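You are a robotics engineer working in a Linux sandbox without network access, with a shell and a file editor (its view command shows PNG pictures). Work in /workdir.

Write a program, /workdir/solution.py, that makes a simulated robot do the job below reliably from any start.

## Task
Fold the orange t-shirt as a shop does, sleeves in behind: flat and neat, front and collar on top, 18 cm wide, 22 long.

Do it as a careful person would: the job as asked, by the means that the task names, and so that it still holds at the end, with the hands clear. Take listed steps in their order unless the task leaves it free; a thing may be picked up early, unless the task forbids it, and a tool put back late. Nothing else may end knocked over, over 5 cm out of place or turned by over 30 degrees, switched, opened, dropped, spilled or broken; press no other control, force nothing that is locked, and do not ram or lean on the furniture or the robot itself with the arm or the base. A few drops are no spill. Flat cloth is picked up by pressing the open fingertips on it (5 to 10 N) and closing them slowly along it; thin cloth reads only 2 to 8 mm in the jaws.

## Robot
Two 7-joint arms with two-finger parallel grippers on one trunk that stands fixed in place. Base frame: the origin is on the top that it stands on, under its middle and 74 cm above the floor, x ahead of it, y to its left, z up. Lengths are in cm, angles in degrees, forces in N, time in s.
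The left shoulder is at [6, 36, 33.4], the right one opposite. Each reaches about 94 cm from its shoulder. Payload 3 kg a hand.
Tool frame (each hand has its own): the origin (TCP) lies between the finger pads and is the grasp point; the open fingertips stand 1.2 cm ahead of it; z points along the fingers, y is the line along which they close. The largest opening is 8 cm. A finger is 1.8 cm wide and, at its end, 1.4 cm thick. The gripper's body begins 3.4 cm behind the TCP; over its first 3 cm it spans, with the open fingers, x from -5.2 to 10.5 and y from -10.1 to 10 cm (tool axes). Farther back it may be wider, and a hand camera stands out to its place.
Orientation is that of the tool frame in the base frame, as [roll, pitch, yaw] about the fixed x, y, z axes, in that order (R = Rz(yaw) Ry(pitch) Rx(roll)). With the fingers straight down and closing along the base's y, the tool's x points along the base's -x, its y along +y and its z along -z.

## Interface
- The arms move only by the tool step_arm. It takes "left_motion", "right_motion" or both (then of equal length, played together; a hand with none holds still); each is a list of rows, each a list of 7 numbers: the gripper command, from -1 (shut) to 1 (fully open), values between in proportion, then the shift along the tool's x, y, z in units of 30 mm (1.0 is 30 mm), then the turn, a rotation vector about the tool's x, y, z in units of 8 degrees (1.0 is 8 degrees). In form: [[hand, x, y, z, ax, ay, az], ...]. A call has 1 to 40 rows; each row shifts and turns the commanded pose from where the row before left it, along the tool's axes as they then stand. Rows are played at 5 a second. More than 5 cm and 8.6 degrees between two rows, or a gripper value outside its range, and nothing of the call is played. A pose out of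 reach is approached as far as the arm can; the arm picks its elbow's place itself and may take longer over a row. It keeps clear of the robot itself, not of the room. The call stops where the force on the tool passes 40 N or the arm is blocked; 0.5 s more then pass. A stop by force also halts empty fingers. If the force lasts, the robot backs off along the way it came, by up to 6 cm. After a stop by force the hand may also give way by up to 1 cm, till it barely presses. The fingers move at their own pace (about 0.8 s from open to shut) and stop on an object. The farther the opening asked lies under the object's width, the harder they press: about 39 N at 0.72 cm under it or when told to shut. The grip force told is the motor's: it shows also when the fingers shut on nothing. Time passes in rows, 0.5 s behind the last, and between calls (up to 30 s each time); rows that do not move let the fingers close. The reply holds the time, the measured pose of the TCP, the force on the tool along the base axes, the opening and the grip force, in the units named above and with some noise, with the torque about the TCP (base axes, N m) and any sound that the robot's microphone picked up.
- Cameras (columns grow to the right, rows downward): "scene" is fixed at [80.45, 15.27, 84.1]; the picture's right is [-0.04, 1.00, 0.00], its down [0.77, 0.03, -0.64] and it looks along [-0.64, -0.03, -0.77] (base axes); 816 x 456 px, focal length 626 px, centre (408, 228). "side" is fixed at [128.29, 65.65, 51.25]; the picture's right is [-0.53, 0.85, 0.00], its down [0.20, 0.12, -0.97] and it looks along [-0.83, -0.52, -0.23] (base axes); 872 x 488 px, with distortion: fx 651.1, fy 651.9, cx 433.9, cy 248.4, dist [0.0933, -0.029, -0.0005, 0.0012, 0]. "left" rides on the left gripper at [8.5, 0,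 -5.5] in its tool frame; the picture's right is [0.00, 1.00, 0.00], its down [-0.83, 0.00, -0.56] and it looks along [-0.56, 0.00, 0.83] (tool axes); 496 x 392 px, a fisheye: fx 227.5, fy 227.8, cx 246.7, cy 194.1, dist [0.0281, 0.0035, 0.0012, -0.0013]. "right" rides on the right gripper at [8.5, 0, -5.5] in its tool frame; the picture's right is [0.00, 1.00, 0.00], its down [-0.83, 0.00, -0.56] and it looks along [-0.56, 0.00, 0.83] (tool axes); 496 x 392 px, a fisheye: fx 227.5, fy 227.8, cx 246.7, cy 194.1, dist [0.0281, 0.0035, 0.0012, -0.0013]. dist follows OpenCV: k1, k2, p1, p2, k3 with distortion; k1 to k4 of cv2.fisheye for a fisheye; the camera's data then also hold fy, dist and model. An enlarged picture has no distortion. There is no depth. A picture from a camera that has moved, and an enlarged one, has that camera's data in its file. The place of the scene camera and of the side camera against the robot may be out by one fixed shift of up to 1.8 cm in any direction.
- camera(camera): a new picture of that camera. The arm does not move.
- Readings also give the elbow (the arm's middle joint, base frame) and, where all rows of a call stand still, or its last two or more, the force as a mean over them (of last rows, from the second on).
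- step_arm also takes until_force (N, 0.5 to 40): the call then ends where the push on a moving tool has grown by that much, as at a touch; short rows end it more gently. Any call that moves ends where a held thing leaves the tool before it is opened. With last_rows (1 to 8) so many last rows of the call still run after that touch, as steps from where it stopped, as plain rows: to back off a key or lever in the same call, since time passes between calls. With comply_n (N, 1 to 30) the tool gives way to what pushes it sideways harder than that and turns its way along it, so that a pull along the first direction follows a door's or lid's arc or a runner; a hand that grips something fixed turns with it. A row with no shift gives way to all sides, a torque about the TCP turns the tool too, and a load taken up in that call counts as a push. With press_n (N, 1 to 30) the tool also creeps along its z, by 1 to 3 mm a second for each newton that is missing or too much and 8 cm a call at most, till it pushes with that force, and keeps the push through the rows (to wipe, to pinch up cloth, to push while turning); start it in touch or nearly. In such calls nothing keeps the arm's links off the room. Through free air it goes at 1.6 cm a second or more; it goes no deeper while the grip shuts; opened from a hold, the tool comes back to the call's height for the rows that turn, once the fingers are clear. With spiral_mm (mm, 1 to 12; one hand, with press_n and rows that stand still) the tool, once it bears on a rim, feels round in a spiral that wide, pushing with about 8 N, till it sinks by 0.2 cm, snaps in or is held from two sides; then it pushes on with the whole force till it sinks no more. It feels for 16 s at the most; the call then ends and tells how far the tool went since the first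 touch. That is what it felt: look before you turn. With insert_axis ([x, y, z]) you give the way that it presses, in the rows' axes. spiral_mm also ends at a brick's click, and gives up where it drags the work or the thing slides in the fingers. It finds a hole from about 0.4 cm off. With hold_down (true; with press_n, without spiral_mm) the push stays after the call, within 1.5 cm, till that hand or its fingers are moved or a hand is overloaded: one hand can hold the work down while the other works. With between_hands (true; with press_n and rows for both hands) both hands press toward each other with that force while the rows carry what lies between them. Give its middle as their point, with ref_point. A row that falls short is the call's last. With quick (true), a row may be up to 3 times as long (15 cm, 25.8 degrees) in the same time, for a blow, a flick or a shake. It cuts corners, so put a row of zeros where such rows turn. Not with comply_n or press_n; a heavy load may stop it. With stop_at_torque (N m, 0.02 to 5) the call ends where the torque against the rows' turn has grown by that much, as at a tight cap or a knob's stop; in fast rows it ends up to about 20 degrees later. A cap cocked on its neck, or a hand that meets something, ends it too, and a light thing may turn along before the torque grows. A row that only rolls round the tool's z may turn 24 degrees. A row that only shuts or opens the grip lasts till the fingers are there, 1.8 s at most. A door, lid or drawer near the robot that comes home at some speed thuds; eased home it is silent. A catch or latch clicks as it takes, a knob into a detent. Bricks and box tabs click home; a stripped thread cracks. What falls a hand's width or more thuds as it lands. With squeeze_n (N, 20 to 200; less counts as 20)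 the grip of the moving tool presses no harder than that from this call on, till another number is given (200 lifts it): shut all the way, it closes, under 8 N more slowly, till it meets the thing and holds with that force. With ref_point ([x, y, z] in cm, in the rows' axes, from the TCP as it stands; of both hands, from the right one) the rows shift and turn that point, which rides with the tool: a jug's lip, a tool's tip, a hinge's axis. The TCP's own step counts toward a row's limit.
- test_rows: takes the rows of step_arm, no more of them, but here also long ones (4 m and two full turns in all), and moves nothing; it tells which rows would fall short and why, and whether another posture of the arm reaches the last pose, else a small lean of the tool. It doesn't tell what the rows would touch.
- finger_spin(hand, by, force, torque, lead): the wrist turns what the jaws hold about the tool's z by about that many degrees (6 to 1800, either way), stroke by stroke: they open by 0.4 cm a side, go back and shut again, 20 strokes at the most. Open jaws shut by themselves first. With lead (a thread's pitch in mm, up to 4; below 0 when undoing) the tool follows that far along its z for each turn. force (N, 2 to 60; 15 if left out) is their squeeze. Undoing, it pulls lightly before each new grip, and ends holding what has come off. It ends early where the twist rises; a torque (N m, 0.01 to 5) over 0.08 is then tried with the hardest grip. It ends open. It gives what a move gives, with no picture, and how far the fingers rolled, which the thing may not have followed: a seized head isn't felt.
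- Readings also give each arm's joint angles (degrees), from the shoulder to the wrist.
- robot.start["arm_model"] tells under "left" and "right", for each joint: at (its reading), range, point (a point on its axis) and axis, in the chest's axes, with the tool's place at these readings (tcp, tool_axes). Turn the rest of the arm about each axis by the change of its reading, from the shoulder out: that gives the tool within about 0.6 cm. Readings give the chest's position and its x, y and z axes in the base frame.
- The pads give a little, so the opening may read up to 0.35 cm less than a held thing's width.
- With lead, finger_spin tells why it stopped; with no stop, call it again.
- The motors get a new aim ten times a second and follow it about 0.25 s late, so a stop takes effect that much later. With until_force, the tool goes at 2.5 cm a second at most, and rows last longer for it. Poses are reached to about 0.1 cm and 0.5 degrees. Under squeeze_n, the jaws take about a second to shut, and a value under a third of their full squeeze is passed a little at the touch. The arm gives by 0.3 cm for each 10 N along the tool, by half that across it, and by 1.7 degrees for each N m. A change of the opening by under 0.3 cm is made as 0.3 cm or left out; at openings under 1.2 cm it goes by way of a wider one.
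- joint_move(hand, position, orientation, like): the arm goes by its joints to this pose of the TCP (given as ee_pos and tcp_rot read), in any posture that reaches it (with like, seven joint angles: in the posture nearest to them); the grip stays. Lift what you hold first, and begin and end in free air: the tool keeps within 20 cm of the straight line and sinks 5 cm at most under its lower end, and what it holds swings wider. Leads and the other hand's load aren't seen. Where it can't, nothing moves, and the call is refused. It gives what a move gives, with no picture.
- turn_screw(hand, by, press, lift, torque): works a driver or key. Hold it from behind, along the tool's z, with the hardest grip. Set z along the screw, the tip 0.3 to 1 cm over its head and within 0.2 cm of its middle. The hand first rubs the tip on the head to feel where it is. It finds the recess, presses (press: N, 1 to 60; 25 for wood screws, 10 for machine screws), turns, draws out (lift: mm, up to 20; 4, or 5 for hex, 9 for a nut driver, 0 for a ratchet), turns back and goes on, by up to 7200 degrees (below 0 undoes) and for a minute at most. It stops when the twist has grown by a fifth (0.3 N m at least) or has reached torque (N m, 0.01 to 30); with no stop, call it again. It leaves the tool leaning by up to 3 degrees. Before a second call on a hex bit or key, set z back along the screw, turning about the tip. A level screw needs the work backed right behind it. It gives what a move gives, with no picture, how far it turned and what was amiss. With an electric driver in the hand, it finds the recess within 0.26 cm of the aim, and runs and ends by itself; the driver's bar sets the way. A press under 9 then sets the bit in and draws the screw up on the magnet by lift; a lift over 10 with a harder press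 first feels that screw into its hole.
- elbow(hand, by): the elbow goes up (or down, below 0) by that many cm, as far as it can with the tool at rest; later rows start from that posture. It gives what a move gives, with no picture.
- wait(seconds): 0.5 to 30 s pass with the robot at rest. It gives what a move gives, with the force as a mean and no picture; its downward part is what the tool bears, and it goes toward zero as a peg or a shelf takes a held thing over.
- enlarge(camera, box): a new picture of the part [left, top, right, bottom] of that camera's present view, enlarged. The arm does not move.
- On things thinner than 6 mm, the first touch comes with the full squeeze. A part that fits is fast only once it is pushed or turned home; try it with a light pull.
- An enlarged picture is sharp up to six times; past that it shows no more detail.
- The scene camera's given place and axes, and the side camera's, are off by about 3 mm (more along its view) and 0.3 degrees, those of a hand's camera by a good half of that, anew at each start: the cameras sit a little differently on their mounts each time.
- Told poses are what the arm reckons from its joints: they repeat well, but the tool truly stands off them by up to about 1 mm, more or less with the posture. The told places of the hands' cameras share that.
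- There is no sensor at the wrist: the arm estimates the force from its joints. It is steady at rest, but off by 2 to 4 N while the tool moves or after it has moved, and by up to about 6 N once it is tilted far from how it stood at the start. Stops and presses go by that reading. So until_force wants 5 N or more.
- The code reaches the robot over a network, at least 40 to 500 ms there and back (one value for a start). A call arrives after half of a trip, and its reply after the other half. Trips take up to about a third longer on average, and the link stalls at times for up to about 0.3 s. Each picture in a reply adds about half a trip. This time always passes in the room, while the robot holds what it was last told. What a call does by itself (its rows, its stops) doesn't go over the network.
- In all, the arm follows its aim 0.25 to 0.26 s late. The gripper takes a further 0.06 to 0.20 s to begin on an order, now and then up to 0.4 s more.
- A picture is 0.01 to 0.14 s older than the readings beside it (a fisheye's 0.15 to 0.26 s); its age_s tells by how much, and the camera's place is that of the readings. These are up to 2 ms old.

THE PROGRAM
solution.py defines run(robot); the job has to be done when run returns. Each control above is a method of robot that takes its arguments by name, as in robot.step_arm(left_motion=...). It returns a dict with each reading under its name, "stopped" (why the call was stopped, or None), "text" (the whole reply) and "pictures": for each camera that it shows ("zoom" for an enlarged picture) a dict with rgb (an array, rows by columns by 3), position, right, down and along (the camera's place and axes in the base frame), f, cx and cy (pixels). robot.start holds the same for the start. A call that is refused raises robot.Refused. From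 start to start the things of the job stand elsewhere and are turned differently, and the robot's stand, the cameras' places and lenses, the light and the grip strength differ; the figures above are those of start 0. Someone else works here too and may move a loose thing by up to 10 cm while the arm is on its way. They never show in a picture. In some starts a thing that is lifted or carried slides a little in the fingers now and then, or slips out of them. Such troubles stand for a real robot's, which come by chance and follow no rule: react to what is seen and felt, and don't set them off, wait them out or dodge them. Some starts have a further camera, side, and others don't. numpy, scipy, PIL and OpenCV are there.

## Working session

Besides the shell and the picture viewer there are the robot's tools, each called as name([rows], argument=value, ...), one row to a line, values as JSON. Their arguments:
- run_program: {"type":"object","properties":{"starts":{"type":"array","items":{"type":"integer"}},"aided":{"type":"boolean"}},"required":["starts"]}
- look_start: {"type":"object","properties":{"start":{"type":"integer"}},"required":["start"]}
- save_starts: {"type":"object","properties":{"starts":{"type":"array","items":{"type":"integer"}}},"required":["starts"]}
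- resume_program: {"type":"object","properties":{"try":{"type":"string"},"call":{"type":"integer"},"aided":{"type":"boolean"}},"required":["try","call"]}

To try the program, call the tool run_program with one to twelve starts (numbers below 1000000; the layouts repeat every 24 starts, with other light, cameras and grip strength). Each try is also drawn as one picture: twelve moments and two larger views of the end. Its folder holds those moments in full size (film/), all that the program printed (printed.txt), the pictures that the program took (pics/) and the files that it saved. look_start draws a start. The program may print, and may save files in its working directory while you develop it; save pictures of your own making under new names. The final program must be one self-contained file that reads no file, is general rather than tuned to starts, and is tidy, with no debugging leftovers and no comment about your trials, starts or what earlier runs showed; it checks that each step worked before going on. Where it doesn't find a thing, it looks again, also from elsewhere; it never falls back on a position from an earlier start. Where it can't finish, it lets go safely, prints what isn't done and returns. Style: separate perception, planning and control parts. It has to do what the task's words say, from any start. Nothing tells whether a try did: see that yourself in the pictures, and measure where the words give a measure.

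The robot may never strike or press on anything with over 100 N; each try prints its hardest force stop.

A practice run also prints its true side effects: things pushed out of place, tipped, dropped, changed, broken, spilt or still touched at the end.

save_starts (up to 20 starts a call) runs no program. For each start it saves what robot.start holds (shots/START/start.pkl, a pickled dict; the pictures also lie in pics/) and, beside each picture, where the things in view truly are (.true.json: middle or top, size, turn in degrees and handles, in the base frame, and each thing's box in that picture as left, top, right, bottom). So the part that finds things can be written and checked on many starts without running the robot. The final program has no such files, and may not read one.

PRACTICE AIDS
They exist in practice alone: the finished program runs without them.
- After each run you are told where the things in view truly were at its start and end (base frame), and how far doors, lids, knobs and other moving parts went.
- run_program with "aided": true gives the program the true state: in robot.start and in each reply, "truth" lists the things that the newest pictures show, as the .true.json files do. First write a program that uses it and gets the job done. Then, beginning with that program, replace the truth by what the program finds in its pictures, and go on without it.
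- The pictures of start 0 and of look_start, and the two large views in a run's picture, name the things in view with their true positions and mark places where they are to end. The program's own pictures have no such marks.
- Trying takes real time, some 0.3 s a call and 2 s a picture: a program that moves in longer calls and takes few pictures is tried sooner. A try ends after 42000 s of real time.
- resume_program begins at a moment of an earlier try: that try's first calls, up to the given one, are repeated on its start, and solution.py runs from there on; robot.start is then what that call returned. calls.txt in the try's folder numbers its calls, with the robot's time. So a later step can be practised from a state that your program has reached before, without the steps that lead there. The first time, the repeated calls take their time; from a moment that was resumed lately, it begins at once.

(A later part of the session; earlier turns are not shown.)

```bash
cd /workdir && cat src/a_base.py src/b_view.py src/c_scene.py
```

```text
"""Fold a crumpled t-shirt the way a shop does, with two arms."""
import contextlib
import itertools
from dataclasses import dataclass, replace

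import cv2
import numpy as np
from scipy import ndimage
from scipy.spatial.transform import Rotation as Rot

SIDES = ("left", "right")
SIGN = {"left": 1.0, "right": -1.0}
OTHER = {"left": "right", "right": "left"}
UP = np.array([0.0, 0.0, 1.0])


class Trouble(Exception):
    """A step could not be planned, or did not go as planned."""


class Lost(Trouble):
    """The fingers did not get the cloth, or did not keep it."""


class GiveUp(Exception):
    """The job cannot be finished."""


def norm(v):
    return np.linalg.norm(v, axis=-1)


def unit(v):
    v = np.asarray(v, float)
    return v / (norm(v)[..., None] + 1e-12)


def at(xy, z):
    return np.array([xy[0], xy[1], z], float)


def bearing(v):
    return float(np.degrees(np.arctan2(v[1], v[0])))


def toward(degrees):
    a = np.radians(degrees)
    return np.stack([np.cos(a), np.sin(a)], -1)


def left_of(v):
    v = np.asarray(v, float)
    return np.stack([-v[..., 1], v[..., 0]], -1)


def wrap(degrees, period=360.0):
    return (degrees + period / 2) % period - period / 2


def turn(rotvec):
    v = np.asarray(rotvec, float)
    return Rot.from_rotvec(v.reshape(-1, 3)).as_matrix().reshape(*v.shape, 3)


def turn_between(start, end):
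    """Rotation vectors, in base axes, that take the orientations `start` to `end`."""
    m = end @ np.swapaxes(start, -1, -2)
    return Rot.from_matrix(m.reshape(-1, 3, 3)).as_rotvec().reshape(m.shape[:-1])


class View:
    """A picture with its camera: maps between pixels and the base frame. An enlarged one is part of a `whole`."""

    def __init__(self, pic, whole=None):
        self.whole = whole or self
        self.rgb = np.ascontiguousarray(pic["rgb"], dtype=np.uint8)
        self.pos = np.array(pic["position"], float)
        self.axes = np.array([pic["right"], pic["down"], pic["along"]], float)
        self.focal = np.array([pic["f"], pic.get("fy") or pic["f"]], float)
        self.centre = np.array([pic["cx"], pic["cy"]], float)
        self.model = pic.get("model")
        self.dist = np.array(pic["dist"], float) if self.model else None

    def project(self, pts):
        """Pixels of base-frame points, and which of them fall inside the picture."""
        c = (np.asarray(pts, float) - self.pos) @ self.axes.T
        if self.model == "fisheye":
            r = np.hypot(c[..., 0], c[..., 1]) + 1e-9
            t = np.arctan2(r, c[..., 2])
            xy = c[..., :2] * (t * np.polyval([*self.dist[::-1], 1], t * t) / r)[..., None]
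            ok = t < 1.12
        else:
            xy = c[..., :2] / np.maximum(c[..., 2:], 1e-3)
            r2 = (xy ** 2).sum(-1)
            ok = (c[..., 2] > 0) & (r2 < (1.0 if self.model else 25.0))
            if self.model:
                xy = xy * (1 + self.dist[0] * r2 + self.dist[1] * r2 * r2)[..., None]
        px = xy * self.focal + self.centre
        h, w = self.rgb.shape[:2]
        ok = ok & (px[..., 0] >= 0) & (px[..., 0] <= w - 1) & (px[..., 1] >= 0) & (px[..., 1] <= h - 1)
        return px, ok

    def behind_gripper(self, pts):
        """Which points the open fingers or the palm hide from their hand's camera."""
        x, y = np.moveaxis((self.whole.project(pts)[0] - self.whole.centre) / self.whole.focal, -1, 0)
        return (y > 0.55) | ((y > 0.22) & (np.abs(x) > 0.3))

    def box(self, xy, margin):
        """The part of the picture that shows these points of the table, with a margin round them."""
        around = (xy[:, None] + margin * toward(np.arange(0, 360, 45))).reshape(-1, 2)
        px, size = self.project(np.column_stack([around, np.zeros(len(around))]))[0], self.rgb.shape[1::-1]
        return np.clip([px.min(0), px.max(0)], 0, size).astype(int).ravel().tolist()

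    def rays(self, px):
        """Unit directions, in the base frame, of the rays through these pixels."""
        xy = (np.asarray(px, float) - self.centre) / self.focal
        rd = np.hypot(xy[..., 0], xy[..., 1]) + 1e-9
        t = rd
        if self.model == "fisheye":
            for _ in range(6):
                t = rd / np.polyval([*self.dist[::-1], 1], t * t)
        else:
            for _ in range(6 if self.model else 0):
                t = rd / (1 + self.dist[0] * t ** 2 + self.dist[1] * t ** 4)
            t = np.arctan(t)
        c = np.concatenate([xy * (np.sin(t) / rd)[..., None], np.cos(t)[..., None]], -1)
        return c @ self.axes

    def on_level(self, px, z=0.0):
        d = self.rays(px)
        return self.pos + d * ((z - self.pos[2]) / d[..., 2])[..., None]

    def sample(self, pts, image=None):
        px, ok = self.project(pts)
        px = np.clip(px, -9999, 9999).astype(np.float32)
        out = cv2.remap(self.rgb if image is None else image, px[..., 0], px[..., 1], cv2.INTER_LINEAR)
        return out, ok




CELL = 0.25
CORNER = np.array([-8.0, -48.0])
GRID = np.stack(np.meshgrid(np.arange(-8, 66, CELL), np.arange(-48, 48, CELL), indexing="ij"), -1)
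CLOTH_LEVEL = 0.5
FARTHEST = 60.0


def lookup(image, xy):
    """Values of a table map at points of the table."""
    cells = (np.asarray(xy, float) - CORNER) / CELL
    values = ndimage.map_coordinates(image, cells.reshape(-1, 2).T, output=float, order=1, mode="nearest")
    return values.reshape(cells.shape[:-1])


def morph(mask, operation, radius):
    disc = cv2.getStructuringElement(cv2.MORPH_ELLIPSE, (2 * round(radius / CELL) + 1,) * 2)
    return cv2.morphologyEx(mask.astype(np.uint8), operation, disc) > 0


def local_mean(values, where, radius):
    total, weight = (cv2.GaussianBlur(np.float32(m), (0, 0), radius / CELL) for m in (values * where, where))
    return total / (weight + 1e-3)


def largest_blob(mask):
    labels, count = ndimage.label(mask)
    return labels == 1 + np.argmax(np.bincount(labels.ravel())[1:]) if count else mask


def depth_map(mask):
    """Distance to the mask's outline, positive inside."""
    inside, outside = ndimage.distance_transform_edt(mask), ndimage.distance_transform_edt(~mask)
    return CELL * np.where(mask, inside - 0.5, 0.5 - outside)


def trace(mask):
    """Points round the mask's outline, one cell apart."""
    contours, _ = cv2.findContours(mask.astype(np.uint8), cv2.RETR_EXTERNAL, cv2.CHAIN_APPROX_NONE)
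    ring = smoothed(contours[0][:, 0, ::-1] * CELL + CORNER, 0.2)
    ring = np.vstack([ring, ring[:1]])
    walked = np.r_[0, np.cumsum(norm(np.diff(ring, axis=0)))]
    return np.column_stack([np.interp(np.arange(0, walked[-1], CELL), walked, c) for c in ring.T])


def smoothed(values, length, order=0):
    """Values along an outline, averaged over about that length."""
    return ndimage.gaussian_filter1d(np.asarray(values, float), length / CELL, axis=0, order=order, mode="wrap")


def stitch_contrast(view, outline, normals):
    """How dark a line runs beside each point of the outline, where hem, cuffs and collar have their stitches."""
    across = np.arange(-2.5, 4.5, 0.07)
    points = smoothed(outline, 0.75)[:, None] + across[:, None] * normals[:, None]
    points = np.dstack([points, np.full(points.shape[:2], CLOTH_LEVEL)])
    rgb, inside = view.sample(points, cv2.GaussianBlur(view.rgb.astype(np.float32), (0, 0), view.focal[0] / 900))
    seen = inside.all(1) & ~view.behind_gripper(points).any(1)
    if not seen.any():
        return np.zeros(len(outline))
    warmth = smoothed(np.log((rgb[..., 0] + 4) / (rgb[..., 2] + 4)), 0.25)
    split = (np.median(warmth[seen][:, across < -1]) + np.median(warmth[seen][:, across > 1])) / 2
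    border = smoothed(np.argmin(np.cumsum((warmth[:, across < 1.7] > split) - 0.5, 1), 1), 0.25)
    rows, columns = np.mgrid[:len(outline), 11:31]
    light = ndimage.map_coordinates(np.log(rgb[..., :2].sum(-1) + 8), [rows, border[:, None] + columns], order=1)
    light = smoothed(ndimage.gaussian_filter1d(light, 0.7), 0.4)
    dips = ndimage.maximum_filter1d(np.minimum(light[:, :-8], light[:, 8:]) - light[:, 4:-4], 3)
    return smoothed(np.clip(dips[:, 1:-1], -0.01, 0.07), 0.75).max(1) * seen


class TableMap:
    """One hand camera's picture laid out on the table, with how much each cell is coloured like the cloth."""

    def __init__(self, view, level=CLOTH_LEVEL):
        ground = np.dstack([GRID, np.full(GRID.shape[:2], level)])
        rgb, inside = view.sample(ground, cv2.GaussianBlur(view.rgb.astype(np.float32), (0, 0), 0.6))
        self.seen = inside & ~view.behind_gripper(ground)
        self.light = np.log(rgb + 4)
        warmth = self.light[..., 0] - self.light[..., 2]
        table, cloth = self._levels(warmth[self.seen & (np.abs(GRID - [25, 0]) < [16, 28]).all(-1)])
        self.warmth = (warmth - table) / max(cloth - table, 0.4)

    @staticmethod
    def _levels(warmth):
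        """Typical warmth of the table and of the cloth."""
        low, high = np.percentile(warmth, [25, 97])
        for _ in range(6):
            split = (low + high) / 2
            low, high = np.median(warmth[warmth <= split]), np.median(warmth[warmth >= split])
        return low, high

    def edge(self):
        """How far ahead the table ends: there the hue changes all along a line."""
        bare = self.seen & (np.abs(GRID[..., 1]) < 36) & (self.warmth < 0.5)
        hue = self.light - self.light.mean(-1, keepdims=True)
        change, both = norm(hue[8:] - hue[:-8]), bare[8:] & bare[:-8]
        changed = (both & (change > 0.12)).sum(1) > 0.6 * both.sum(1) + 10
        x = GRID[4:-4, 0, 0]
        found = x[changed & (x > 30) & (x < FARTHEST)]
        return found[found < found[0] + 2.1].mean() if len(found) else FARTHEST

    def cloth(self, edge):
        """Masks of the whole shirt and of the white print on its front."""
        on_table = self.seen & (GRID[..., 0] < edge - 0.5)
        bare = on_table & (self.warmth > -0.6) & ~morph(self.warmth > 0.55, cv2.MORPH_DILATE, 1.5)
        warmth = self.warmth - np.minimum(local_mean(self.warmth, bare, 5.0), 0.05)
        orange = largest_blob(morph(self.seen & (warmth > 0.5), cv2.MORPH_OPEN, 0.5))
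        bright = self.light[..., 1] > local_mean(self.light[..., 1], orange, 2.0) + 0.25
        labels, _ = ndimage.label(on_table & bright & (warmth < -0.1))
        near, white = morph(orange, cv2.MORPH_DILATE, 1.25), np.zeros_like(orange)
        for blob in (labels == i for i in np.unique(labels[near]) if i):
            rim = blob & ~ndimage.binary_erosion(blob)
            white |= blob & (near[rim].mean() > 0.5)
        patch = morph(orange | white, cv2.MORPH_CLOSE, 0.75) & morph(white, cv2.MORPH_DILATE, 2.0)
        return ndimage.binary_fill_holes(orange | patch), white


class Scene:
    """The shirt on the table, mapped from pictures taken from above."""

    def __init__(self, views, level=CLOTH_LEVEL, edge=FARTHEST):
        self.maps = [TableMap(view, level) for view in views]
        self.edge = edge if edge < FARTHEST else min(m.edge() for m in self.maps)
        masks, prints = np.swapaxes([m.cloth(self.edge) for m in self.maps], 0, 1)
        seen = np.array([m.seen for m in self.maps])
        self.mask = largest_blob(morph((masks | ~seen).all(0) & masks.any(0), cv2.MORPH_OPEN, 0.5))
        self.print = prints.any(0) & self.mask
        self.face_up = self.print.sum() * CELL ** 2 > 10
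        self.area = self.mask.sum() * CELL ** 2
        if self.area < 120:
            raise Trouble("the shirt is not in view")
        self.centre = GRID[self.mask].mean(0)
        self.depth = depth_map(self.mask)
        self.outline = trace(self.mask)
        normals = unit(left_of(smoothed(self.outline, 0.75, order=1)))
        self.normals = normals * np.sign(lookup(self.depth, self.outline + normals).mean())
        self.stitched = np.zeros(len(self.outline))

    def quarters(self):
        """The outline in four parts, each worth an enlarged picture."""
        halves = np.array_split(self.outline[np.argsort(self.outline[:, 1])], 2)
        return [part for half in halves for part in np.array_split(half[np.argsort(half[:, 0])], 2)]

    def read_stitches(self, views):
        """Note, from 0 to 1, where the outline is a stitched edge of the shirt rather than a fold."""
        contrast = np.max([stitch_contrast(view, self.outline, self.normals) for view in views], 0)
        self.stitched = np.clip((contrast - 0.014) / 0.022, 0, 1)

    def between(self, first, second):
        """Indices of the outline along the shorter way from one index to another."""
        steps = int(wrap(second - first, len(self.outline)))
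        return (first + np.sign(steps) * np.arange(abs(steps) + 1)) % len(self.outline)

    def stitched_beside(self, index, near, far):
        """How much of the outline is stitched before and after an index, between two distances from it."""
        steps = np.arange(near / CELL, far / CELL).astype(int)
        return self.stitched.take([index - steps, index + steps], mode="wrap").mean(1)

    def agrees(self, view, point):
        """Whether a newer picture shows the cloth round that point where it was."""
        now, distance = TableMap(view), norm(GRID - point)
        warmth = now.light[..., 0] - now.light[..., 2]
        around = now.seen & (distance < 11) & self.shows(GRID) & ~morph(self.print, cv2.MORPH_DILATE, 1.5)
        sight = [lookup(self.depth, GRID + (view.pos[:2] - GRID) * z / view.pos[2]) for z in range(8)]
        cloth, table = around & (self.depth > 1.0), around & (np.max(sight, 0) < -2.0)
        bare = now.seen & (distance < 25) & self.shows(GRID) & (np.max(sight, 0) < -2.0)
        if not (cloth.any() and bare.any()):
            return True
        high, low = np.percentile(warmth[cloth], 60), np.percentile(warmth[table if table.sum() > 300 else bare], 40)
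        changed = (distance < 6) & np.where(warmth > (high + low) / 2, table, cloth)
        return high - low > 0.25 and changed.sum() * CELL ** 2 < 8

    def shows(self, points):
        """Which points lie on the table, where cloth would be seen."""
        return points[..., 0] < self.edge - 0.5

    def bluntness(self, points, radius=4.0):
        """What part of a ring round each point is covered by cloth."""
        ring = np.asarray(points)[..., None, :] + radius * toward(np.arange(0, 360, 6))
        return np.clip(lookup(self.depth, ring) + 0.5, 0, 1).mean(-1)

    def tips(self):
        """Indices at which the outline juts out, sharpest first."""
        bluntness, found = (self.bluntness(self.outline) + self.bluntness(self.outline, 2.0)) / 2, []
        for i in np.argsort(bluntness):
            if bluntness[i] < 0.45 and (norm(self.outline[found] - self.outline[i]) > 4.5).all():
                found.append(i)
        return found
```

```bash
cd /workdir && cat src/d_shirt.py src/e_arm.py src/f_motion.py
```

```text
HALF_SHIRT = np.array([[0, 0], [15.5, 0], [15.8, 26], [19.8, 26], [24, 34.3], [13, 40.5], [4.5, 44.3], [0, 43.6]])
CREASED_HALF = np.array([[0, 0], [9, 0], [9, 42.3], [4.5, 44.3], [0, 43.6]])
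HEM_WIDTH, FULL_LENGTH = 31.0, 44.3
WIDTH, LENGTH = 18.0, 22.0
INNER, OUTER = -1, 1


@dataclass
class Shirt:
    """A shirt that lies spread out: the middle of its hem, the way to its collar, and its folded sides.

    Its own coordinates are u, across it and away from the robot, and v, from the hem to the collar.
    """
    hem: np.ndarray
    up: np.ndarray
    folded: frozenset = frozenset()
    misfit: float = 0.0

    @property
    def across(self):
        return left_of(self.up) * np.sign(left_of(self.up)[0] + 1e-9)

    def place(self, uv):
        return self.hem + np.asarray(uv, float) @ np.array([self.across, self.up])

    def local(self, xy):
        return (xy - self.hem) @ np.array([self.across, self.up]).T

    def polygon(self):
        """The corners of its outline, in its own coordinates."""
        inner, outer = (CREASED_HALF if side in self.folded else HALF_SHIRT for side in (INNER, OUTER))
        return np.vstack([outer, inner[::-1] * [-1, 1]])

    def rim(self):
        """Points along its outline, in its own coordinates."""
        corners = self.polygon()
        return np.concatenate([np.linspace(a, b, int(norm(b - a)) + 1)[:-1] for a, b in zip(corners, corners[1:])])

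    def fitted(self, scene):
        """The pose next to this one in which its outline lies best on the scene's; the hem may be turned up."""
        rim = self.rim()
        u, v = np.abs(rim).T
        weights = np.select([v < 5, u > 16, u == WIDTH / 2], [0.0, 0.4, 2.0], 1.0)
        points, hem, angle = self.place(rim), self.hem, bearing(self.up)
        for scale in np.geomspace(6, 0.8, 16):
            middle = points.mean(0)
            slope = np.stack([lookup(scene.depth, points + d) - lookup(scene.depth, points - d) for d in np.eye(2) / 2], 1)
            jac = np.column_stack([slope, (slope * left_of(points - middle)).sum(1)])
            off, counted = lookup(scene.depth, points), weights * (scene.shows(points) | (u < 16))
            trusted = jac.T * counted / (1 + (off / scale) ** 2) ** 2
            *shift, swing = -np.linalg.solve(trusted @ jac + np.diag([1, 1, 200]), trusted @ off)
            spin = turn(swing * UP)[:2, :2].T
            points, hem = ((p - middle) @ spin + middle + shift for p in (points, hem))
            angle += np.degrees(swing)
        shirt = Shirt(hem, toward(angle), self.folded)
        corners = self.polygon().astype(np.float32)
        outside = [-cv2.pointPolygonTest(corners, tuple(p), True) for p in shirt.local(scene.outline[::4])]
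        shirt.misfit = np.average(np.minimum(np.abs(off), 6), weights=counted) + np.maximum(outside, 0).mean()
        return shirt

    def gaps(self, scene):
        """How far the cloth falls short of the outline: along the hem, the sides, and the top between the creases."""
        rim = self.rim()
        points = self.place(rim)
        short = np.maximum(-lookup(scene.depth, points), 0) * scene.shows(points)
        u, v = np.abs(rim).T
        return np.array([short[part].max() for part in ((v < 0.5) & (u < 12), (v > 7) & (v < 22), (v > 38) & (u < 11))])

    def jutting(self, scene, side):
        """The corners of the lower and of the upper half on one side, and how far they lie past the crease."""
        u, v = self.local(scene.outline).T
        past = side * u - WIDTH / 2
        halves = [(v < 20, -0.6), (v >= 20, 0.6)]
        picks = [np.argmax(np.where(half, past + slant * v * (side not in self.folded), -99)) for half, slant in halves]
        return [(scene.outline[i], past[i]) for i in picks]


def find_shirt(scene, up):
    """The pose in which a shirt, spread out with its collar about that way, matches the scene best."""
    guesses = []
    for way in toward(bearing(up) + np.array([0, -12, 12])):
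        top = ((scene.outline - scene.centre) @ way).max()
        guesses += [Shirt(scene.centre + (top - FULL_LENGTH) * way + aside * left_of(way), way) for aside in (-3, 0, 3)]
    return min((guess.fitted(scene) for guess in guesses), key=lambda shirt: shirt.misfit)


def follow_shirt(scene, shirt, side):
    """The shirt's pose after a step that was to fold one side, and may have drawn it along."""
    guesses = [Shirt(shirt.place([drawn, 0]), shirt.up, folded)
               for drawn in (0, 4, 8) for folded in (shirt.folded | {side}, shirt.folded - {side})]
    middle = shirt.place([0, LENGTH])
    shirt = min((guess.fitted(scene) for guess in guesses),
                key=lambda guess: guess.misfit + max(norm(guess.place([0, LENGTH]) - middle) - 11, 0))
    hem, _, top = shirt.gaps(scene)
    if hem > 10 or top > 5:
        raise Trouble("the shirt has lost its shape")
    return shirt


def strip_axis(scene, shirt):
    """The way from the hem half to the collar half, once the sides are folded in."""
    cells = GRID[scene.mask]
    v = shirt.local(cells)[:, 1]
    return unit(cells[v > LENGTH + 6].mean(0) - cells[v < LENGTH - 6].mean(0))


def packet_size(scene, up):
    """Width and length of the smallest rectangle round the shirt, whose collar lies about that way."""
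    ways = toward(bearing(up) + np.arange(-20, 20.1))
    sizes = np.stack([np.ptp(scene.outline @ axes.T, axis=0) + CELL for axes in (left_of(ways), ways)], 1)
    return sizes[np.argmin(sizes.prod(1))]


def inward_of(scene, corners):
    normal = left_of(unit(corners[1] - corners[0]))
    return normal * np.sign(normal @ (scene.centre - corners[0]) + 1e-9)


def unlike_hem(scene, ends, up):
    """How much the outline between two tips differs from a hem, which is straight, stitched and has square corners.

    `up` is the way in which the collar is thought to lie, and as long as that guess is sure.
    """
    corners = scene.outline[ends]
    width, inward = norm(corners[1] - corners[0]), inward_of(scene, corners)
    line = np.linspace(*corners, 15)[1:-1]
    sides = np.array([corner + step * inward for corner in corners for step in (4, 8, 12)])
    shape = (0.2 * max(HEM_WIDTH - 1 - width, 0) + 1.0 * max(width - HEM_WIDTH - 1, 0)
             + 1.2 * np.abs(lookup(scene.depth, line)).mean() + 0.5 * np.abs(lookup(scene.depth, sides)).mean())
    bare = max(0.8 - scene.stitched[scene.between(*ends)].mean(), 0)
    return shape + 5 * bare * (1 - norm(up)) + 4 * (norm(up) - inward @ up)


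def like_cuff(scene, tip):
    """From 0 to 2: a short stitched edge ends at this tip, and it stands out far from the rest."""
    near, far = scene.stitched_beside(tip, 1, 7), scene.stitched_beside(tip, 11, 17)
    return (near * (1 - 0.5 * far)).max() + np.clip((0.42 - scene.bluntness(scene.outline[tip], 8.0)) / 0.2, 0, 1)
class Arm:
    """Kinematics and bulk of one arm. All methods work on many postures at once."""

    HAND = np.array([[0, -7.8, -5.5, 3.0], [0, 7.8, -5.5, 3.0], [0, -7.8, -9.5, 3.5], [0, 7.8, -9, 3.3],
                     [0, -3.2, -7.2, 3.9], [0, 3.2, -7.2, 3.9], [-3.6, 0, -6.3, 2.9], [9.1, 0, -7, 2.6],
                     [5.5, 0, -8.7, 1.8], [-4.0, 4.3, -13.5, 3.9], [0, 0, -14, 4.8], [0, 0, -20, 4.8], [0, 0, -26, 5.0]])
    RADII = np.r_[HAND[:, 3], 6.0, 5.5, 5.5, 6.5, 6.5, 10.0, 8.0]

    def __init__(self, side, model, chest):
        self.sign = SIGN[side]
        self.start = np.radians(model["at"])
        self.points = np.array(model["point"]) + chest
        self.axes = unit(model["axis"])
        self.skew = [np.cross(np.eye(3), a) for a in self.axes]
        self.tcp = np.array(model["tcp"]) + chest
        self.tool = Rot.from_matrix(np.array(model["tool_axes"]).T).as_matrix()
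        self.base = self.points[0, :2]

    def forward(self, q):
        """TCP, tool orientation, and a point and the direction of each joint axis."""
        rot, shift, points, axes = np.tile(np.eye(3), (len(q), 1, 1)), 0.0, [], []
        for axis, skew, point, angle in zip(self.axes, self.skew, self.points, (q - self.start).T[..., None, None]):
            points.append(rot @ point + shift)
            axes.append(rot @ axis)
            rot = rot @ (np.eye(3) + np.sin(angle) * skew + (1 - np.cos(angle)) * (skew @ skew))
            shift = points[-1] - rot @ point
        return rot @ self.tcp + shift, rot @ self.tool, np.stack(points, 1), np.stack(axes, 1)

    def follow(self, q, pos, rot):
        """One step of least joint motion toward the poses, which is how the arm picks its posture."""
        tcp, tool, points, axes = self.forward(q)
        jac = np.concatenate([np.cross(axes, tcp[:, None] - points) / 100, axes], -1)
        twist = np.cross(tool, rot, axis=1).sum(-1) / 2
        error = np.concatenate([(pos - tcp) / 100, twist], -1)[..., None]
        step = (jac @ np.linalg.solve(np.swapaxes(jac, 1, 2) @ jac + 2e-5 * np.eye(6), error))[..., 0]
        return q + step / np.maximum(norm(step) / 0.7, 1)[:, None]

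    def spheres(self, q):
        """TCP and the centres of the spheres that cover hand, forearm and upper arm."""
        tcp, tool, points, axes = self.forward(q)
        hand = tcp[:, None] + (self.HAND[:, :3] * [1, self.sign, 1]) @ np.swapaxes(tool, 1, 2)
        shoulder, elbow, wrist, aside = points[:, 1], points[:, 3], points[:, 5], -self.sign * axes[:, 5]
        back = axes[:, 4] * np.sign(((elbow - wrist) * axes[:, 4]).sum(-1, keepdims=True))
        links = [wrist, wrist + 7.5 * aside, wrist + 7 * aside + 10 * back, wrist + 3 * aside + 19 * back,
                 wrist + 29 * back, elbow, (shoulder + points[:, 2]) / 2]
        return tcp, np.concatenate([hand, np.stack(links, 1)], 1)




TIP_AHEAD = 1.2
FINGERS_DOWN = np.diag([-1.0, 1.0, -1.0])


@dataclass
class Key:
    """A place that the fingertips pass, with the wished heading and lean of the hand there.

    `lean` points from the tips to the wrist, in degrees. `slack` tells how far place, heading and lean
    may cheaply differ from the wish. A `level` key keeps both fingertips at one height, a `tied` key
    keeps the orientation of the key before it, and `back` draws the hand back along its fingers.
    The search begins at the lean `guess`, where there is one.
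    """
    tip: np.ndarray
    heading: float = 0.0
    lean: tuple = (0.0, 0.0)
    slack: tuple = (0.0, 25.0, 20.0)
    level: bool = False
    tied: bool = False
    back: float = 0.0
    guess: tuple = (np.nan, np.nan)


def orientation(angles):
    """Tool orientations for rows of heading and lean, in degrees."""
    heading, x, y = np.moveaxis(np.radians(angles), -1, 0)
    return turn(np.stack([-y, x, 0 * x], -1)) @ turn(heading[..., None] * UP) @ FINGERS_DOWN


def angles_of(rot, near):
    """Heading and lean of a tool orientation, with the heading taken next to `near`."""
    wrist = -rot[:, 2]
    lean = unit(wrist[:2]) * np.arccos(np.clip(wrist[2], -1, 1))
    upright = turn([lean[1], -lean[0], 0]) @ rot
    return np.r_[near + wrap(bearing(-upright[:, 0]) - near), np.degrees(lean)]


def tool_pose(state):
    """TCP and orientation for states made of the fingertips' place, heading and lean."""
    rot = orientation(state[..., 3:])
    return state[..., :3] - TIP_AHEAD * rot[..., 2], rot


@dataclass
class Motion:
    """The states of both hands at the keys, with the plan's cost and its worst breach of a margin."""
    states: dict
    cost: float
    breach: float

    @property
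    def safe(self):
        return self.breach < 1.0


class MotionPlanner:
    """Bends the hands' orientations along given keys till both arms keep clear of everything."""

    FIXED = np.array([[0, 0, 3, 5.4], [5, 0, 11, 3.8], [-1, 0, 11, 4.0]]
                     + [[2.6 - 0.26 * z, 0, z, 3.0] for z in range(18, 75, 7)]
                     + [[6, 36 * s, z, r] for s in (1, -1) for z, r in ((3, 10.0), (12, 11.0), (21, 11.0), (32, 15.0))])
    WALLS = (-25.0, 63.5)
    MARGIN = 2.0
    JOINT_MARGIN = np.radians(8.0)
    EASY = np.radians([[-150, 150], [-66, 95], [-150, 150], [20, 173], [-140, 140], [7, 172], [-204, 114]])

    def __init__(self, arms):
        self.arms = arms

    def plan(self, joints, states, keys, rounds=12):
        """Gauss-Newton descent on the deviations from the wishes, from the given joints and hand states."""
        wish = np.array([[np.r_[k.tip, k.heading, k.lean] for k in keys[s]] for s in SIDES])
        slack = np.array([[np.repeat(k.slack, (3, 1, 2)) * (not k.tied) for k in keys[s]] for s in SIDES])
        free = np.flatnonzero(slack)
        start = np.array([states[s] for s in SIDES])
        spans = np.abs(np.diff(self._states(wish[None], start, keys)[0], axis=1))
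        steps = np.ceil((spans / [7, 7, 7, 22, 15, 15]).max((0, 2)) + 1e-6).astype(int)
        x, best = self._first_guess(wish, keys).ravel()[free] / slack.ravel()[free], None
        for stride in np.linspace(1.0, 0.4, rounds):
            off = np.zeros((len(free) + 1, slack.size))
            off[:, free] = x + np.vstack([np.zeros(len(free)), 0.01 * np.eye(len(free))])
            deviation = off.reshape(-1, *slack.shape) * slack
            path = self._states(wish + deviation, start, keys)
            breach = self._breaches(joints, path, steps)
            swing = np.diff(path[..., 3:], axis=2) - np.diff(self._states(wish[None], start, keys)[..., 3:], axis=2)
            terms = np.hstack([off[:, free], swing.reshape(len(off), -1) / 25, 3 * breach])
            cost = (terms[0] ** 2).sum()
            if best and cost > best.cost:
                x = best_x + 0.35 * (x - best_x)
                continue
            best, best_x = Motion(dict(zip(SIDES, path[0, :, 1:])), cost, breach[0].max()), x
            jac = (terms[1:] - terms[0]) / 0.01
            step = -np.linalg.solve(jac @ jac.T + 0.5 * np.eye(len(x)), jac @ terms[0])
            if np.abs(step).max(initial=0) < 0.05:
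                break
            x = x + step * min(1.0, stride / np.abs(step).max())
        return best

    def _first_guess(self, wish, keys):
        """Near its own base a hand has to lean away from it, and far from it toward it."""
        away = wish[..., :2] - np.array([self.arms[s].base for s in SIDES])[:, None]
        lacking = 2.0 * (36 - norm(away)) - (wish[..., 4:] * unit(away)).sum(-1)
        guess = np.zeros_like(wish)
        outward = np.clip(lacking, 0, 50) * np.clip(1.4 - wish[..., 2] / 55, 0, 1)
        inward = np.clip(2.5 * (np.hypot(norm(away), wish[..., 2] - 10) - 72), 0, 40)
        given = np.array([[k.guess for k in keys[s]] for s in SIDES]) - wish[..., 4:]
        guess[..., 4:] = np.where(np.isnan(given), unit(away) * (outward - inward)[..., None], given)
        return guess

    @staticmethod
    def _states(values, start, keys):
        path = np.concatenate([np.broadcast_to(start[:, None], (len(values), 2, 1, 6)), values], 2)
        for hand, side in zip(np.moveaxis(path, 0, 2), SIDES):
            for before, state, key in zip(hand, hand[1:], keys[side]):
                if key.tied:
                    state[:, 3:] = before[:, 3:]
                if key.level:
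                    along = toward(state[:, 3])
                    state[:, 4:] = along * (along * state[:, 4:]).sum(-1, keepdims=True)
                if key.back:
                    state[:, :3] -= key.back * orientation(state[:, 3:])[..., 2]
        return path

    def _breaches(self, joints, path, steps):
        """How much of each margin the arms use up on their way: 0 is none, 1 is all."""
        dense = np.concatenate([np.linspace(path[:, :, i], path[:, :, i + 1], n + 1)[1:] for i, n in enumerate(steps)])
        found, balls = zip(*(self.sweep(s, joints[s], hand) for s, hand in zip(SIDES, np.moveaxis(dense, 2, 0))))
        found = np.dstack([*found, self.mutual(*balls)])
        return np.moveaxis(found, 0, 1)[:, found.any(1) | (np.arange(found.shape[2]) == 0)]

    def sweep(self, side, joints, paths):
        """Breaches and sphere centres of one arm along many paths of hand states, by step and path."""
        arm, q, postures = self.arms[side], np.tile(joints, (paths.shape[1], 1)), []
        places, rots = tool_pose(paths)
        for pos, rot in zip(places, rots):
            q = arm.follow(arm.follow(q, pos, rot), pos, rot)
            postures.append(q)
        q = np.concatenate(postures)
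        tcp, centres = arm.spheres(q)
        outer, radii = centres[:, :-2], Arm.RADII
        gaps = [self._gaps(outer, self.FIXED[:, :3], self.FIXED[:, 3]) - radii[:-2],
                np.minimum(centres[..., 0] - self.WALLS[0], self.WALLS[1] - centres[..., 0]) - radii,
                outer[..., 2] - radii[:-2] + 0.5]
        found = np.hstack([1 - np.hstack(gaps) / self.MARGIN, norm(tcp - places.reshape(-1, 3))[:, None] - 0.3,
                           (np.abs(np.sin(q[:, 1:2]) * np.sin(q[:, 2:3])) - 0.3) / 0.4,
                           1 - np.minimum(q - self.EASY[:, 0], self.EASY[:, 1] - q) / self.JOINT_MARGIN])
        return np.maximum(found, 0).reshape(*paths.shape[:2], -1), centres.reshape(*paths.shape[:2], -1, 3)

    def mutual(self, left, right):
        """Breaches of the margin between the two arms, from their sphere centres."""
        return np.maximum(1 - (self._gaps(left, right, Arm.RADII) - Arm.RADII - 0.8) / self.MARGIN, 0)

    @staticmethod
    def _gaps(points, centres, radii):
        """Distance from each point to the nearest of the spheres."""
        square = ((points ** 2).sum(-1)[..., None] + (centres ** 2).sum(-1)[..., None, :]
                  - 2 * points @ np.swapaxes(centres, -1, -2))
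        return (np.sqrt(np.abs(square)) - radii).min(-1)
```

```bash
cd /workdir && cat src/g_strokes.py src/h_steps.py
```

```text
HOLD = np.array([33.0, 0.0, 46.0])
INSET = 0.9
WIDE_OPEN = 8.0
EDGE_LEAN, TURNED_LEAN = 15.0, 38.0
SECOND_CHOICE = 50.0
TIP_STAGES = (0, 26, 0), (5, 23.5, 0), (14, 18, 5), (22, 10, 12), (26, 2.5, 25)


@dataclass
class Pinch:
    """Where to pinch up the cloth, along which line the fingers close, and how much cloth they take between them."""
    closing: np.ndarray
    bite: float
    thickness: float = 0.0
    lean: tuple = (0.0, 0.0)
    point: np.ndarray = None
    opening: float = 0.0
    cost: float = 0.0

    def gathers(self, direction):
        """How much cloth the closing fingers draw in from that direction."""
        return self.bite / 2 * abs(self.closing @ direction)


@dataclass
class Via:
    """Where the pinches are carried, one row each, how the hands lean there, and how far they may twist the cloth."""
    tips: np.ndarray
    lean: tuple = (0.0, 0.0)
    twist: float = 25.0


def pinches_on(scene, tip, like, turns):
    """Pinches as near to `tip` as both fingers stand on cloth: `like`, turned by each angle at its cost."""
    near = tip + np.mgrid[-6:6.1:CELL, -6:6.1:CELL].reshape(2, -1).T
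    for angle, cost in turns.items():
        closing = toward(bearing(like.closing) + angle)
        fingers = near[:, None] + np.outer([-0.5, 0, 0.5], closing) * like.bite
        points = near[(np.minimum(lookup(scene.depth, fingers), scene.edge - fingers[..., 0]) >= INSET).all(1)]
        if len(points):
            point = points[np.argmin(norm(points - tip))]
            yield replace(like, point=point, closing=closing, opening=like.bite, cost=cost + norm(point - tip) ** 2 / 2)


def pinches_astride(scene, tip, like):
    """Pinches in which the fingers stand on the table on either side of a corner, and so take all its layers."""
    ring = toward(np.arange(0, 360, 6))
    bisector = bearing(np.clip(lookup(scene.depth, tip + 2.8 * ring) + 0.5, 0, 1) @ ring)
    ahead, aside = np.mgrid[-1.5:5:0.1, -4.5:4.51:0.1]
    for angle in (0, 17, -17, 32, -32):
        inward = toward(bisector + angle)
        cloth = lookup(scene.depth, tip + ahead[..., None] * inward + aside[..., None] * left_of(inward)) > 0
        depths, widths = ahead[:, 0] - ahead[cloth].min(), 0.1 * cloth.sum(1)
        row = np.argmax((depths > 1.0) & (widths > like.bite) | (depths > 0.7 * like.bite))
        taken = aside[cloth & (ahead < ahead[row, 0] + 0.7)]
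        if len(taken) and np.ptp(taken) + 0.6 < WIDE_OPEN and widths[row] > 1:
            point = tip + ahead[row, 0] * inward + (taken.min() + taken.max()) / 2 * left_of(inward)
            opening = min(np.ptp(taken) + 1.4, WIDE_OPEN)
            if point[0] + abs(inward[1]) * opening / 2 < scene.edge - 0.5:
                yield Pinch(left_of(inward), widths[row], 0.0, like.lean, point, opening, angle ** 2 / 70)


def spot_at(scene, tip, like, turns, misses):
    """The ways to pinch the cloth at a tip. After a miss the fingers take more cloth, and in the other way."""
    like = replace(like, bite=like.bite + 0.5 * min(misses, 3))
    kinds = [pinches_astride(scene, tip, like), pinches_on(scene, tip, like, turns)]
    first, second = kinds[::-1] if misses % 2 else kinds
    return [*first, *(replace(pinch, cost=pinch.cost + SECOND_CHOICE) for pinch in second)]


def pair(middle, twist, width):
    """Left and right hand's tips for a pair that is turned by `twist` from lying along y."""
    half = at(toward(90 + twist), 0) * width / 2
    return np.array([middle + half, middle - half])


def span(pinches):
    """Length of the cloth that is left between two pinches once they are shut."""
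    line = pinches[0].point - pinches[1].point
    return norm(line) - 0.5 * sum(p.gathers(unit(line)) for p in pinches)


def hoist(pinches, middle, twist):
    """Lift the cloth by the left and the right pinch, on the way to hanging at `middle` with that twist."""
    left, right = (p.point for p in pinches)
    start, first_twist = (left + right) / 2, wrap(bearing(left - right) - 90)
    halfway = np.maximum((start + middle[:2]) / 2, [30, -99])
    return [Via(pair(at(start, 6), first_twist, span(pinches))),
            Via(pair(at(halfway, 28), (first_twist + twist) / 2, span(pinches)))]


def lay(start, end, twist, width, hang, last_lean=10.0):
    """Lower the hanging cloth while drawing it from start to end, so that it comes to lie behind the hands."""
    way, room = unit(end - start), norm(end - start)
    stages = ((0, hang + 3, 0), (0.04, hang, 0), (0.21, 0.84 * hang, 0), (0.56, 0.5 * hang, 5),
              (0.9, 4.5, last_lean / 2), (1, 1.4, last_lean))
    return [Via(pair(at(start + min(part * max(room, 1.05 * hang), room) * way, z), twist, width), lean * way)
            for part, z, lean in stages]


def tip_over(pinches, start, way):
    """Lift the folded shirt till it hangs at `start`, then lay it down along `way` like a board."""
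    points = np.array([p.point for p in pinches])
    twist = bearing(way) + 180 * (left_of(way) @ (points[0] - points[1]) < 0)
    return [Via(np.column_stack([points, [5.0, 5.0]]), twist=15.0)] + [
        Via(pair(at(start + ahead * way, z), twist, span(pinches)), lean * way, 15.0) for ahead, z, lean in TIP_STAGES]


def fold_over(pinches, crease, out, pull, rise, end_z, shifts):
    """Draw the cloth along `out` by `pull`, then turn over what lies beyond the point `crease`.

    The hands go along half ellipses; `rise` is their height as a part of their radius. On the way
    they drift by `shifts`, one for each.
    """
    points = np.array([p.point for p in pinches])
    radii = np.maximum((points - crease) @ out - [0.7 * p.gathers(out) for p in pinches], 1.5)
    hinges = points + np.outer(pull - (points - crease) @ out, out)
    vias = [Via(np.column_stack([points, np.full(len(points), 1.0)]), np.mean([p.lean for p in pinches], 0), 15.0)]
    for angle in np.radians([0, 45, 90, 130, 160, 180]):
        part = (1 - np.cos(angle)) / 2
        z = 1.2 + (end_z - 1.2) * part + (rise * radii - 0.5) * np.sin(angle)
        xy = hinges + np.outer(radii * np.cos(angle), out) + part * np.array(shifts)
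        vias.append(Via(np.column_stack([xy, z]), np.interp(angle, (0, np.pi), (EDGE_LEAN, -TURNED_LEAN)) * out, 15.0))
    return vias


def last_way(route):
    return unit((route[-1].tips - route[-4].tips).mean(0)[:2])


HANG = 43.0
WIDEST_ALONG_Y, WIDEST = 33.0, 50.0
HEAP_BITE, HEM_BITE, FOLD_BITE = 3.6, 2.8, 2.8
SIDE_ALLOWANCE, CROSS_ALLOWANCE = 0.6, 0.6
SLEEVE_DRIFT, END_BITE, SIDE_END, CROSS_END = 0.5, 2.8, 3.0, 4.5
SIDE_RISE, CROSS_RISE = 0.8, 0.7
CLEAR_OF_TRUNK = 33.0
HEM_DOUBT = 3.5
ANY_WAY = dict.fromkeys((0, 45, 90, 135), 0)
ROUGHLY = {0: 0, 35: 6, -35: 6, 70: 20, -70: 20}


@dataclass
class Corners:
    """Two places to hang the shirt by. Of a hem, the way to the collar and the side on top are known."""
    points: np.ndarray
    spots: list
    up: np.ndarray = None
    face_up: bool = False

    def twists(self, pinches, way):
        """The twists of the hands with which a lay along `way` may leave the shirt face down."""
        line = pinches[0].point - pinches[1].point
        if self.up is None:
            return sorted((90, -90), key=lambda twist: -toward(90 + twist) @ line)
        handed = np.sign(left_of(line) @ self.up) * (-1 if self.face_up else 1)
        return [twist for twist in (90, -90) if handed * left_of(toward(90 + twist)) @ way < 0]


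def heap_spot(scene, tip, misses):
    like = Pinch(unit(scene.centre - tip), HEAP_BITE, 0.8 if scene.area < 400 else 0.3)
    return spot_at(scene, tip, like, ANY_WAY, misses)


def corner_choices(scene, up, hem_folded, last_held, misses):
    """Pairs of corners, best first: those that look like the hem, then those that look like the two cuffs."""
    tips = scene.tips()
    cuffs = {tip: like_cuff(scene, tip) for tip in tips}
    pairs = [[a, b] for a, b in itertools.combinations(tips, 2) if norm(scene.outline[a] - scene.outline[b]) > 14]
    for doubt, ends in sorted((unlike_hem(scene, ends, up), ends) for ends in pairs)[:2]:
        if scene.area > 500 and doubt < HEM_DOUBT and not hem_folded:
            corners = scene.outline[ends]
            like = Pinch(inward_of(scene, corners), HEM_BITE, 0.2)
            yield Corners(corners, [spot_at(scene, c, like, ROUGHLY, misses) for c in corners], like.closing, scene.face_up)
    if norm(up) > 0.6:
        tops = scene.outline[[np.argmax(scene.outline @ (aside + 0.6 * up)) for aside in (left_of(up), -left_of(up))]]
        yield Corners(tops, [heap_spot(scene, top, misses) for top in tops])

    def promise(ends):
        one_edge = max(scene.stitched[scene.between(*ends)].mean() - 0.5, 0)
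        tried = (norm(scene.outline[ends, None] - last_held).min(1) < 6).all()
        return cuffs[ends[0]] + cuffs[ends[1]] - 2 * one_edge - tried

    for ends in sorted(pairs, key=promise, reverse=True)[:5]:
        yield Corners(scene.outline[ends], [heap_spot(scene, c, misses) for c in scene.outline[ends]])


def lane(edge):
    """How far ahead of the robot the shirt is laid."""
    return np.clip(edge - 19.5, 24.5, 31.0)


def lays_along_y(corners, pinches, width, edge):
    """Lays along the front of the robot, best first, each with its twist."""
    lays = []
    for out, before, beyond in ((0, 24.5, 22.0), (2.5, 23.0, 22.0)):
        for way in (1, -1):
            start, end = np.array([[lane(edge) + out, -way * before], [lane(edge + 2.5), way * beyond]])
            lays += [(lay(start, end, twist, width, HANG, 10.0 if corners.up is None else 30.0), twist)
                     for twist in corners.twists(pinches, unit(end - start))[:1]]
    return lays


def lays_along_x(width, edge):
    """Lays away from the robot, for a hold that is too wide to be laid along its front."""
    return [lay(np.array([x, 0.0]), np.array([min(edge - 5.0, x + 33), 0.0]), 0, width, 36)
            for x in (12.5, 14.5, 17.5, 20.5)]


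def trails(pinch, edge):
    """Routes on which one hand draws a heap out along the front of the robot."""
    stages = (-18, 40), (0, 21), (18, 3)
    return [[Via(np.array([tip])) for tip in (at(pinch.point, 6), *([lane(edge), way * y, z] for y, z in stages))]
            for way in (1, -1)]


def side_fold(scene, shirt, side, tips, misses):
    """Spots and routes that turn one side of the shirt over its crease, by the tips that jut out there."""
    out = side * shirt.across
    like = Pinch(shirt.up, FOLD_BITE, 0.2, EDGE_LEAN * out)
    spots = []
    for tip in tips:
        retreat = shirt.up if shirt.local(tip)[1] < 20 else 0.5 * shirt.up - out
        nearby = pinches_on(scene, tip + 3.5 * retreat, like, {angle: cost + 80 for angle, cost in ROUGHLY.items()})
        spots.append([*spot_at(scene, tip, like, ROUGHLY, misses), *nearby])
    crease = shirt.place([side * (WIDTH / 2 + SIDE_ALLOWANCE), LENGTH])
    wanted = min(CLEAR_OF_TRUNK + WIDTH / 2, scene.edge - 2.0) - crease[0] if side == OUTER and len(tips) == 2 else 0.0
    pulls = sorted({max(part * wanted, 0.0) for part in (1.0, 0.6)}, reverse=True)

    def routes(pinches):
        shifts = [SLEEVE_DRIFT * shirt.up * (shirt.local(p.point)[1] > 20) for p in pinches]
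        return [fold_over(pinches, crease, out, pull, SIDE_RISE, SIDE_END, shifts) for pull in pulls]

    return spots, routes


def end_spots(scene, way, misses):
    """Spots at the two corners of the end that lies that way. Cloth left beyond a pinch would stay turned back."""
    end, spots = (scene.outline @ way).max(), []
    for outward in (way + left_of(way), way - left_of(way)):
        tip = scene.outline[np.argmax(scene.outline @ outward)]
        spot = spot_at(scene, tip, Pinch(way, END_BITE, 0.4, EDGE_LEAN * outward), ANY_WAY, misses)
        spots.append([replace(p, cost=p.cost + 8 * max(end - p.point @ way - 2, 0) ** 2) for p in spot])
    return spots


def cross_fold(scene, up, way, misses):
    """Spots and routes that turn one half of the strip over the other, by its two corners."""
    crease = ((scene.outline @ up).max() - LENGTH - CROSS_ALLOWANCE) * up

    def routes(pinches):
        line = pinches[0].point - pinches[1].point
        shifts = np.outer([0.5, -0.5], unit(line) * span(pinches) - line)
        return [fold_over(pinches, crease, way, 0.0, CROSS_RISE, CROSS_END, shifts)]

    return end_spots(scene, way, misses), routes


def packet_lay(scene, free, way, misses):
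    """Spots and routes that hang the packet, whose open end lies toward `free`, by its crease and lay it along `way`."""
    starts = [np.array([min(x, scene.edge - 12), 0.0]) - 13 * way for x in (33, 30)]
    return end_spots(scene, -free, misses), lambda pinches: [tip_over(pinches, start, way) for start in starts]
```

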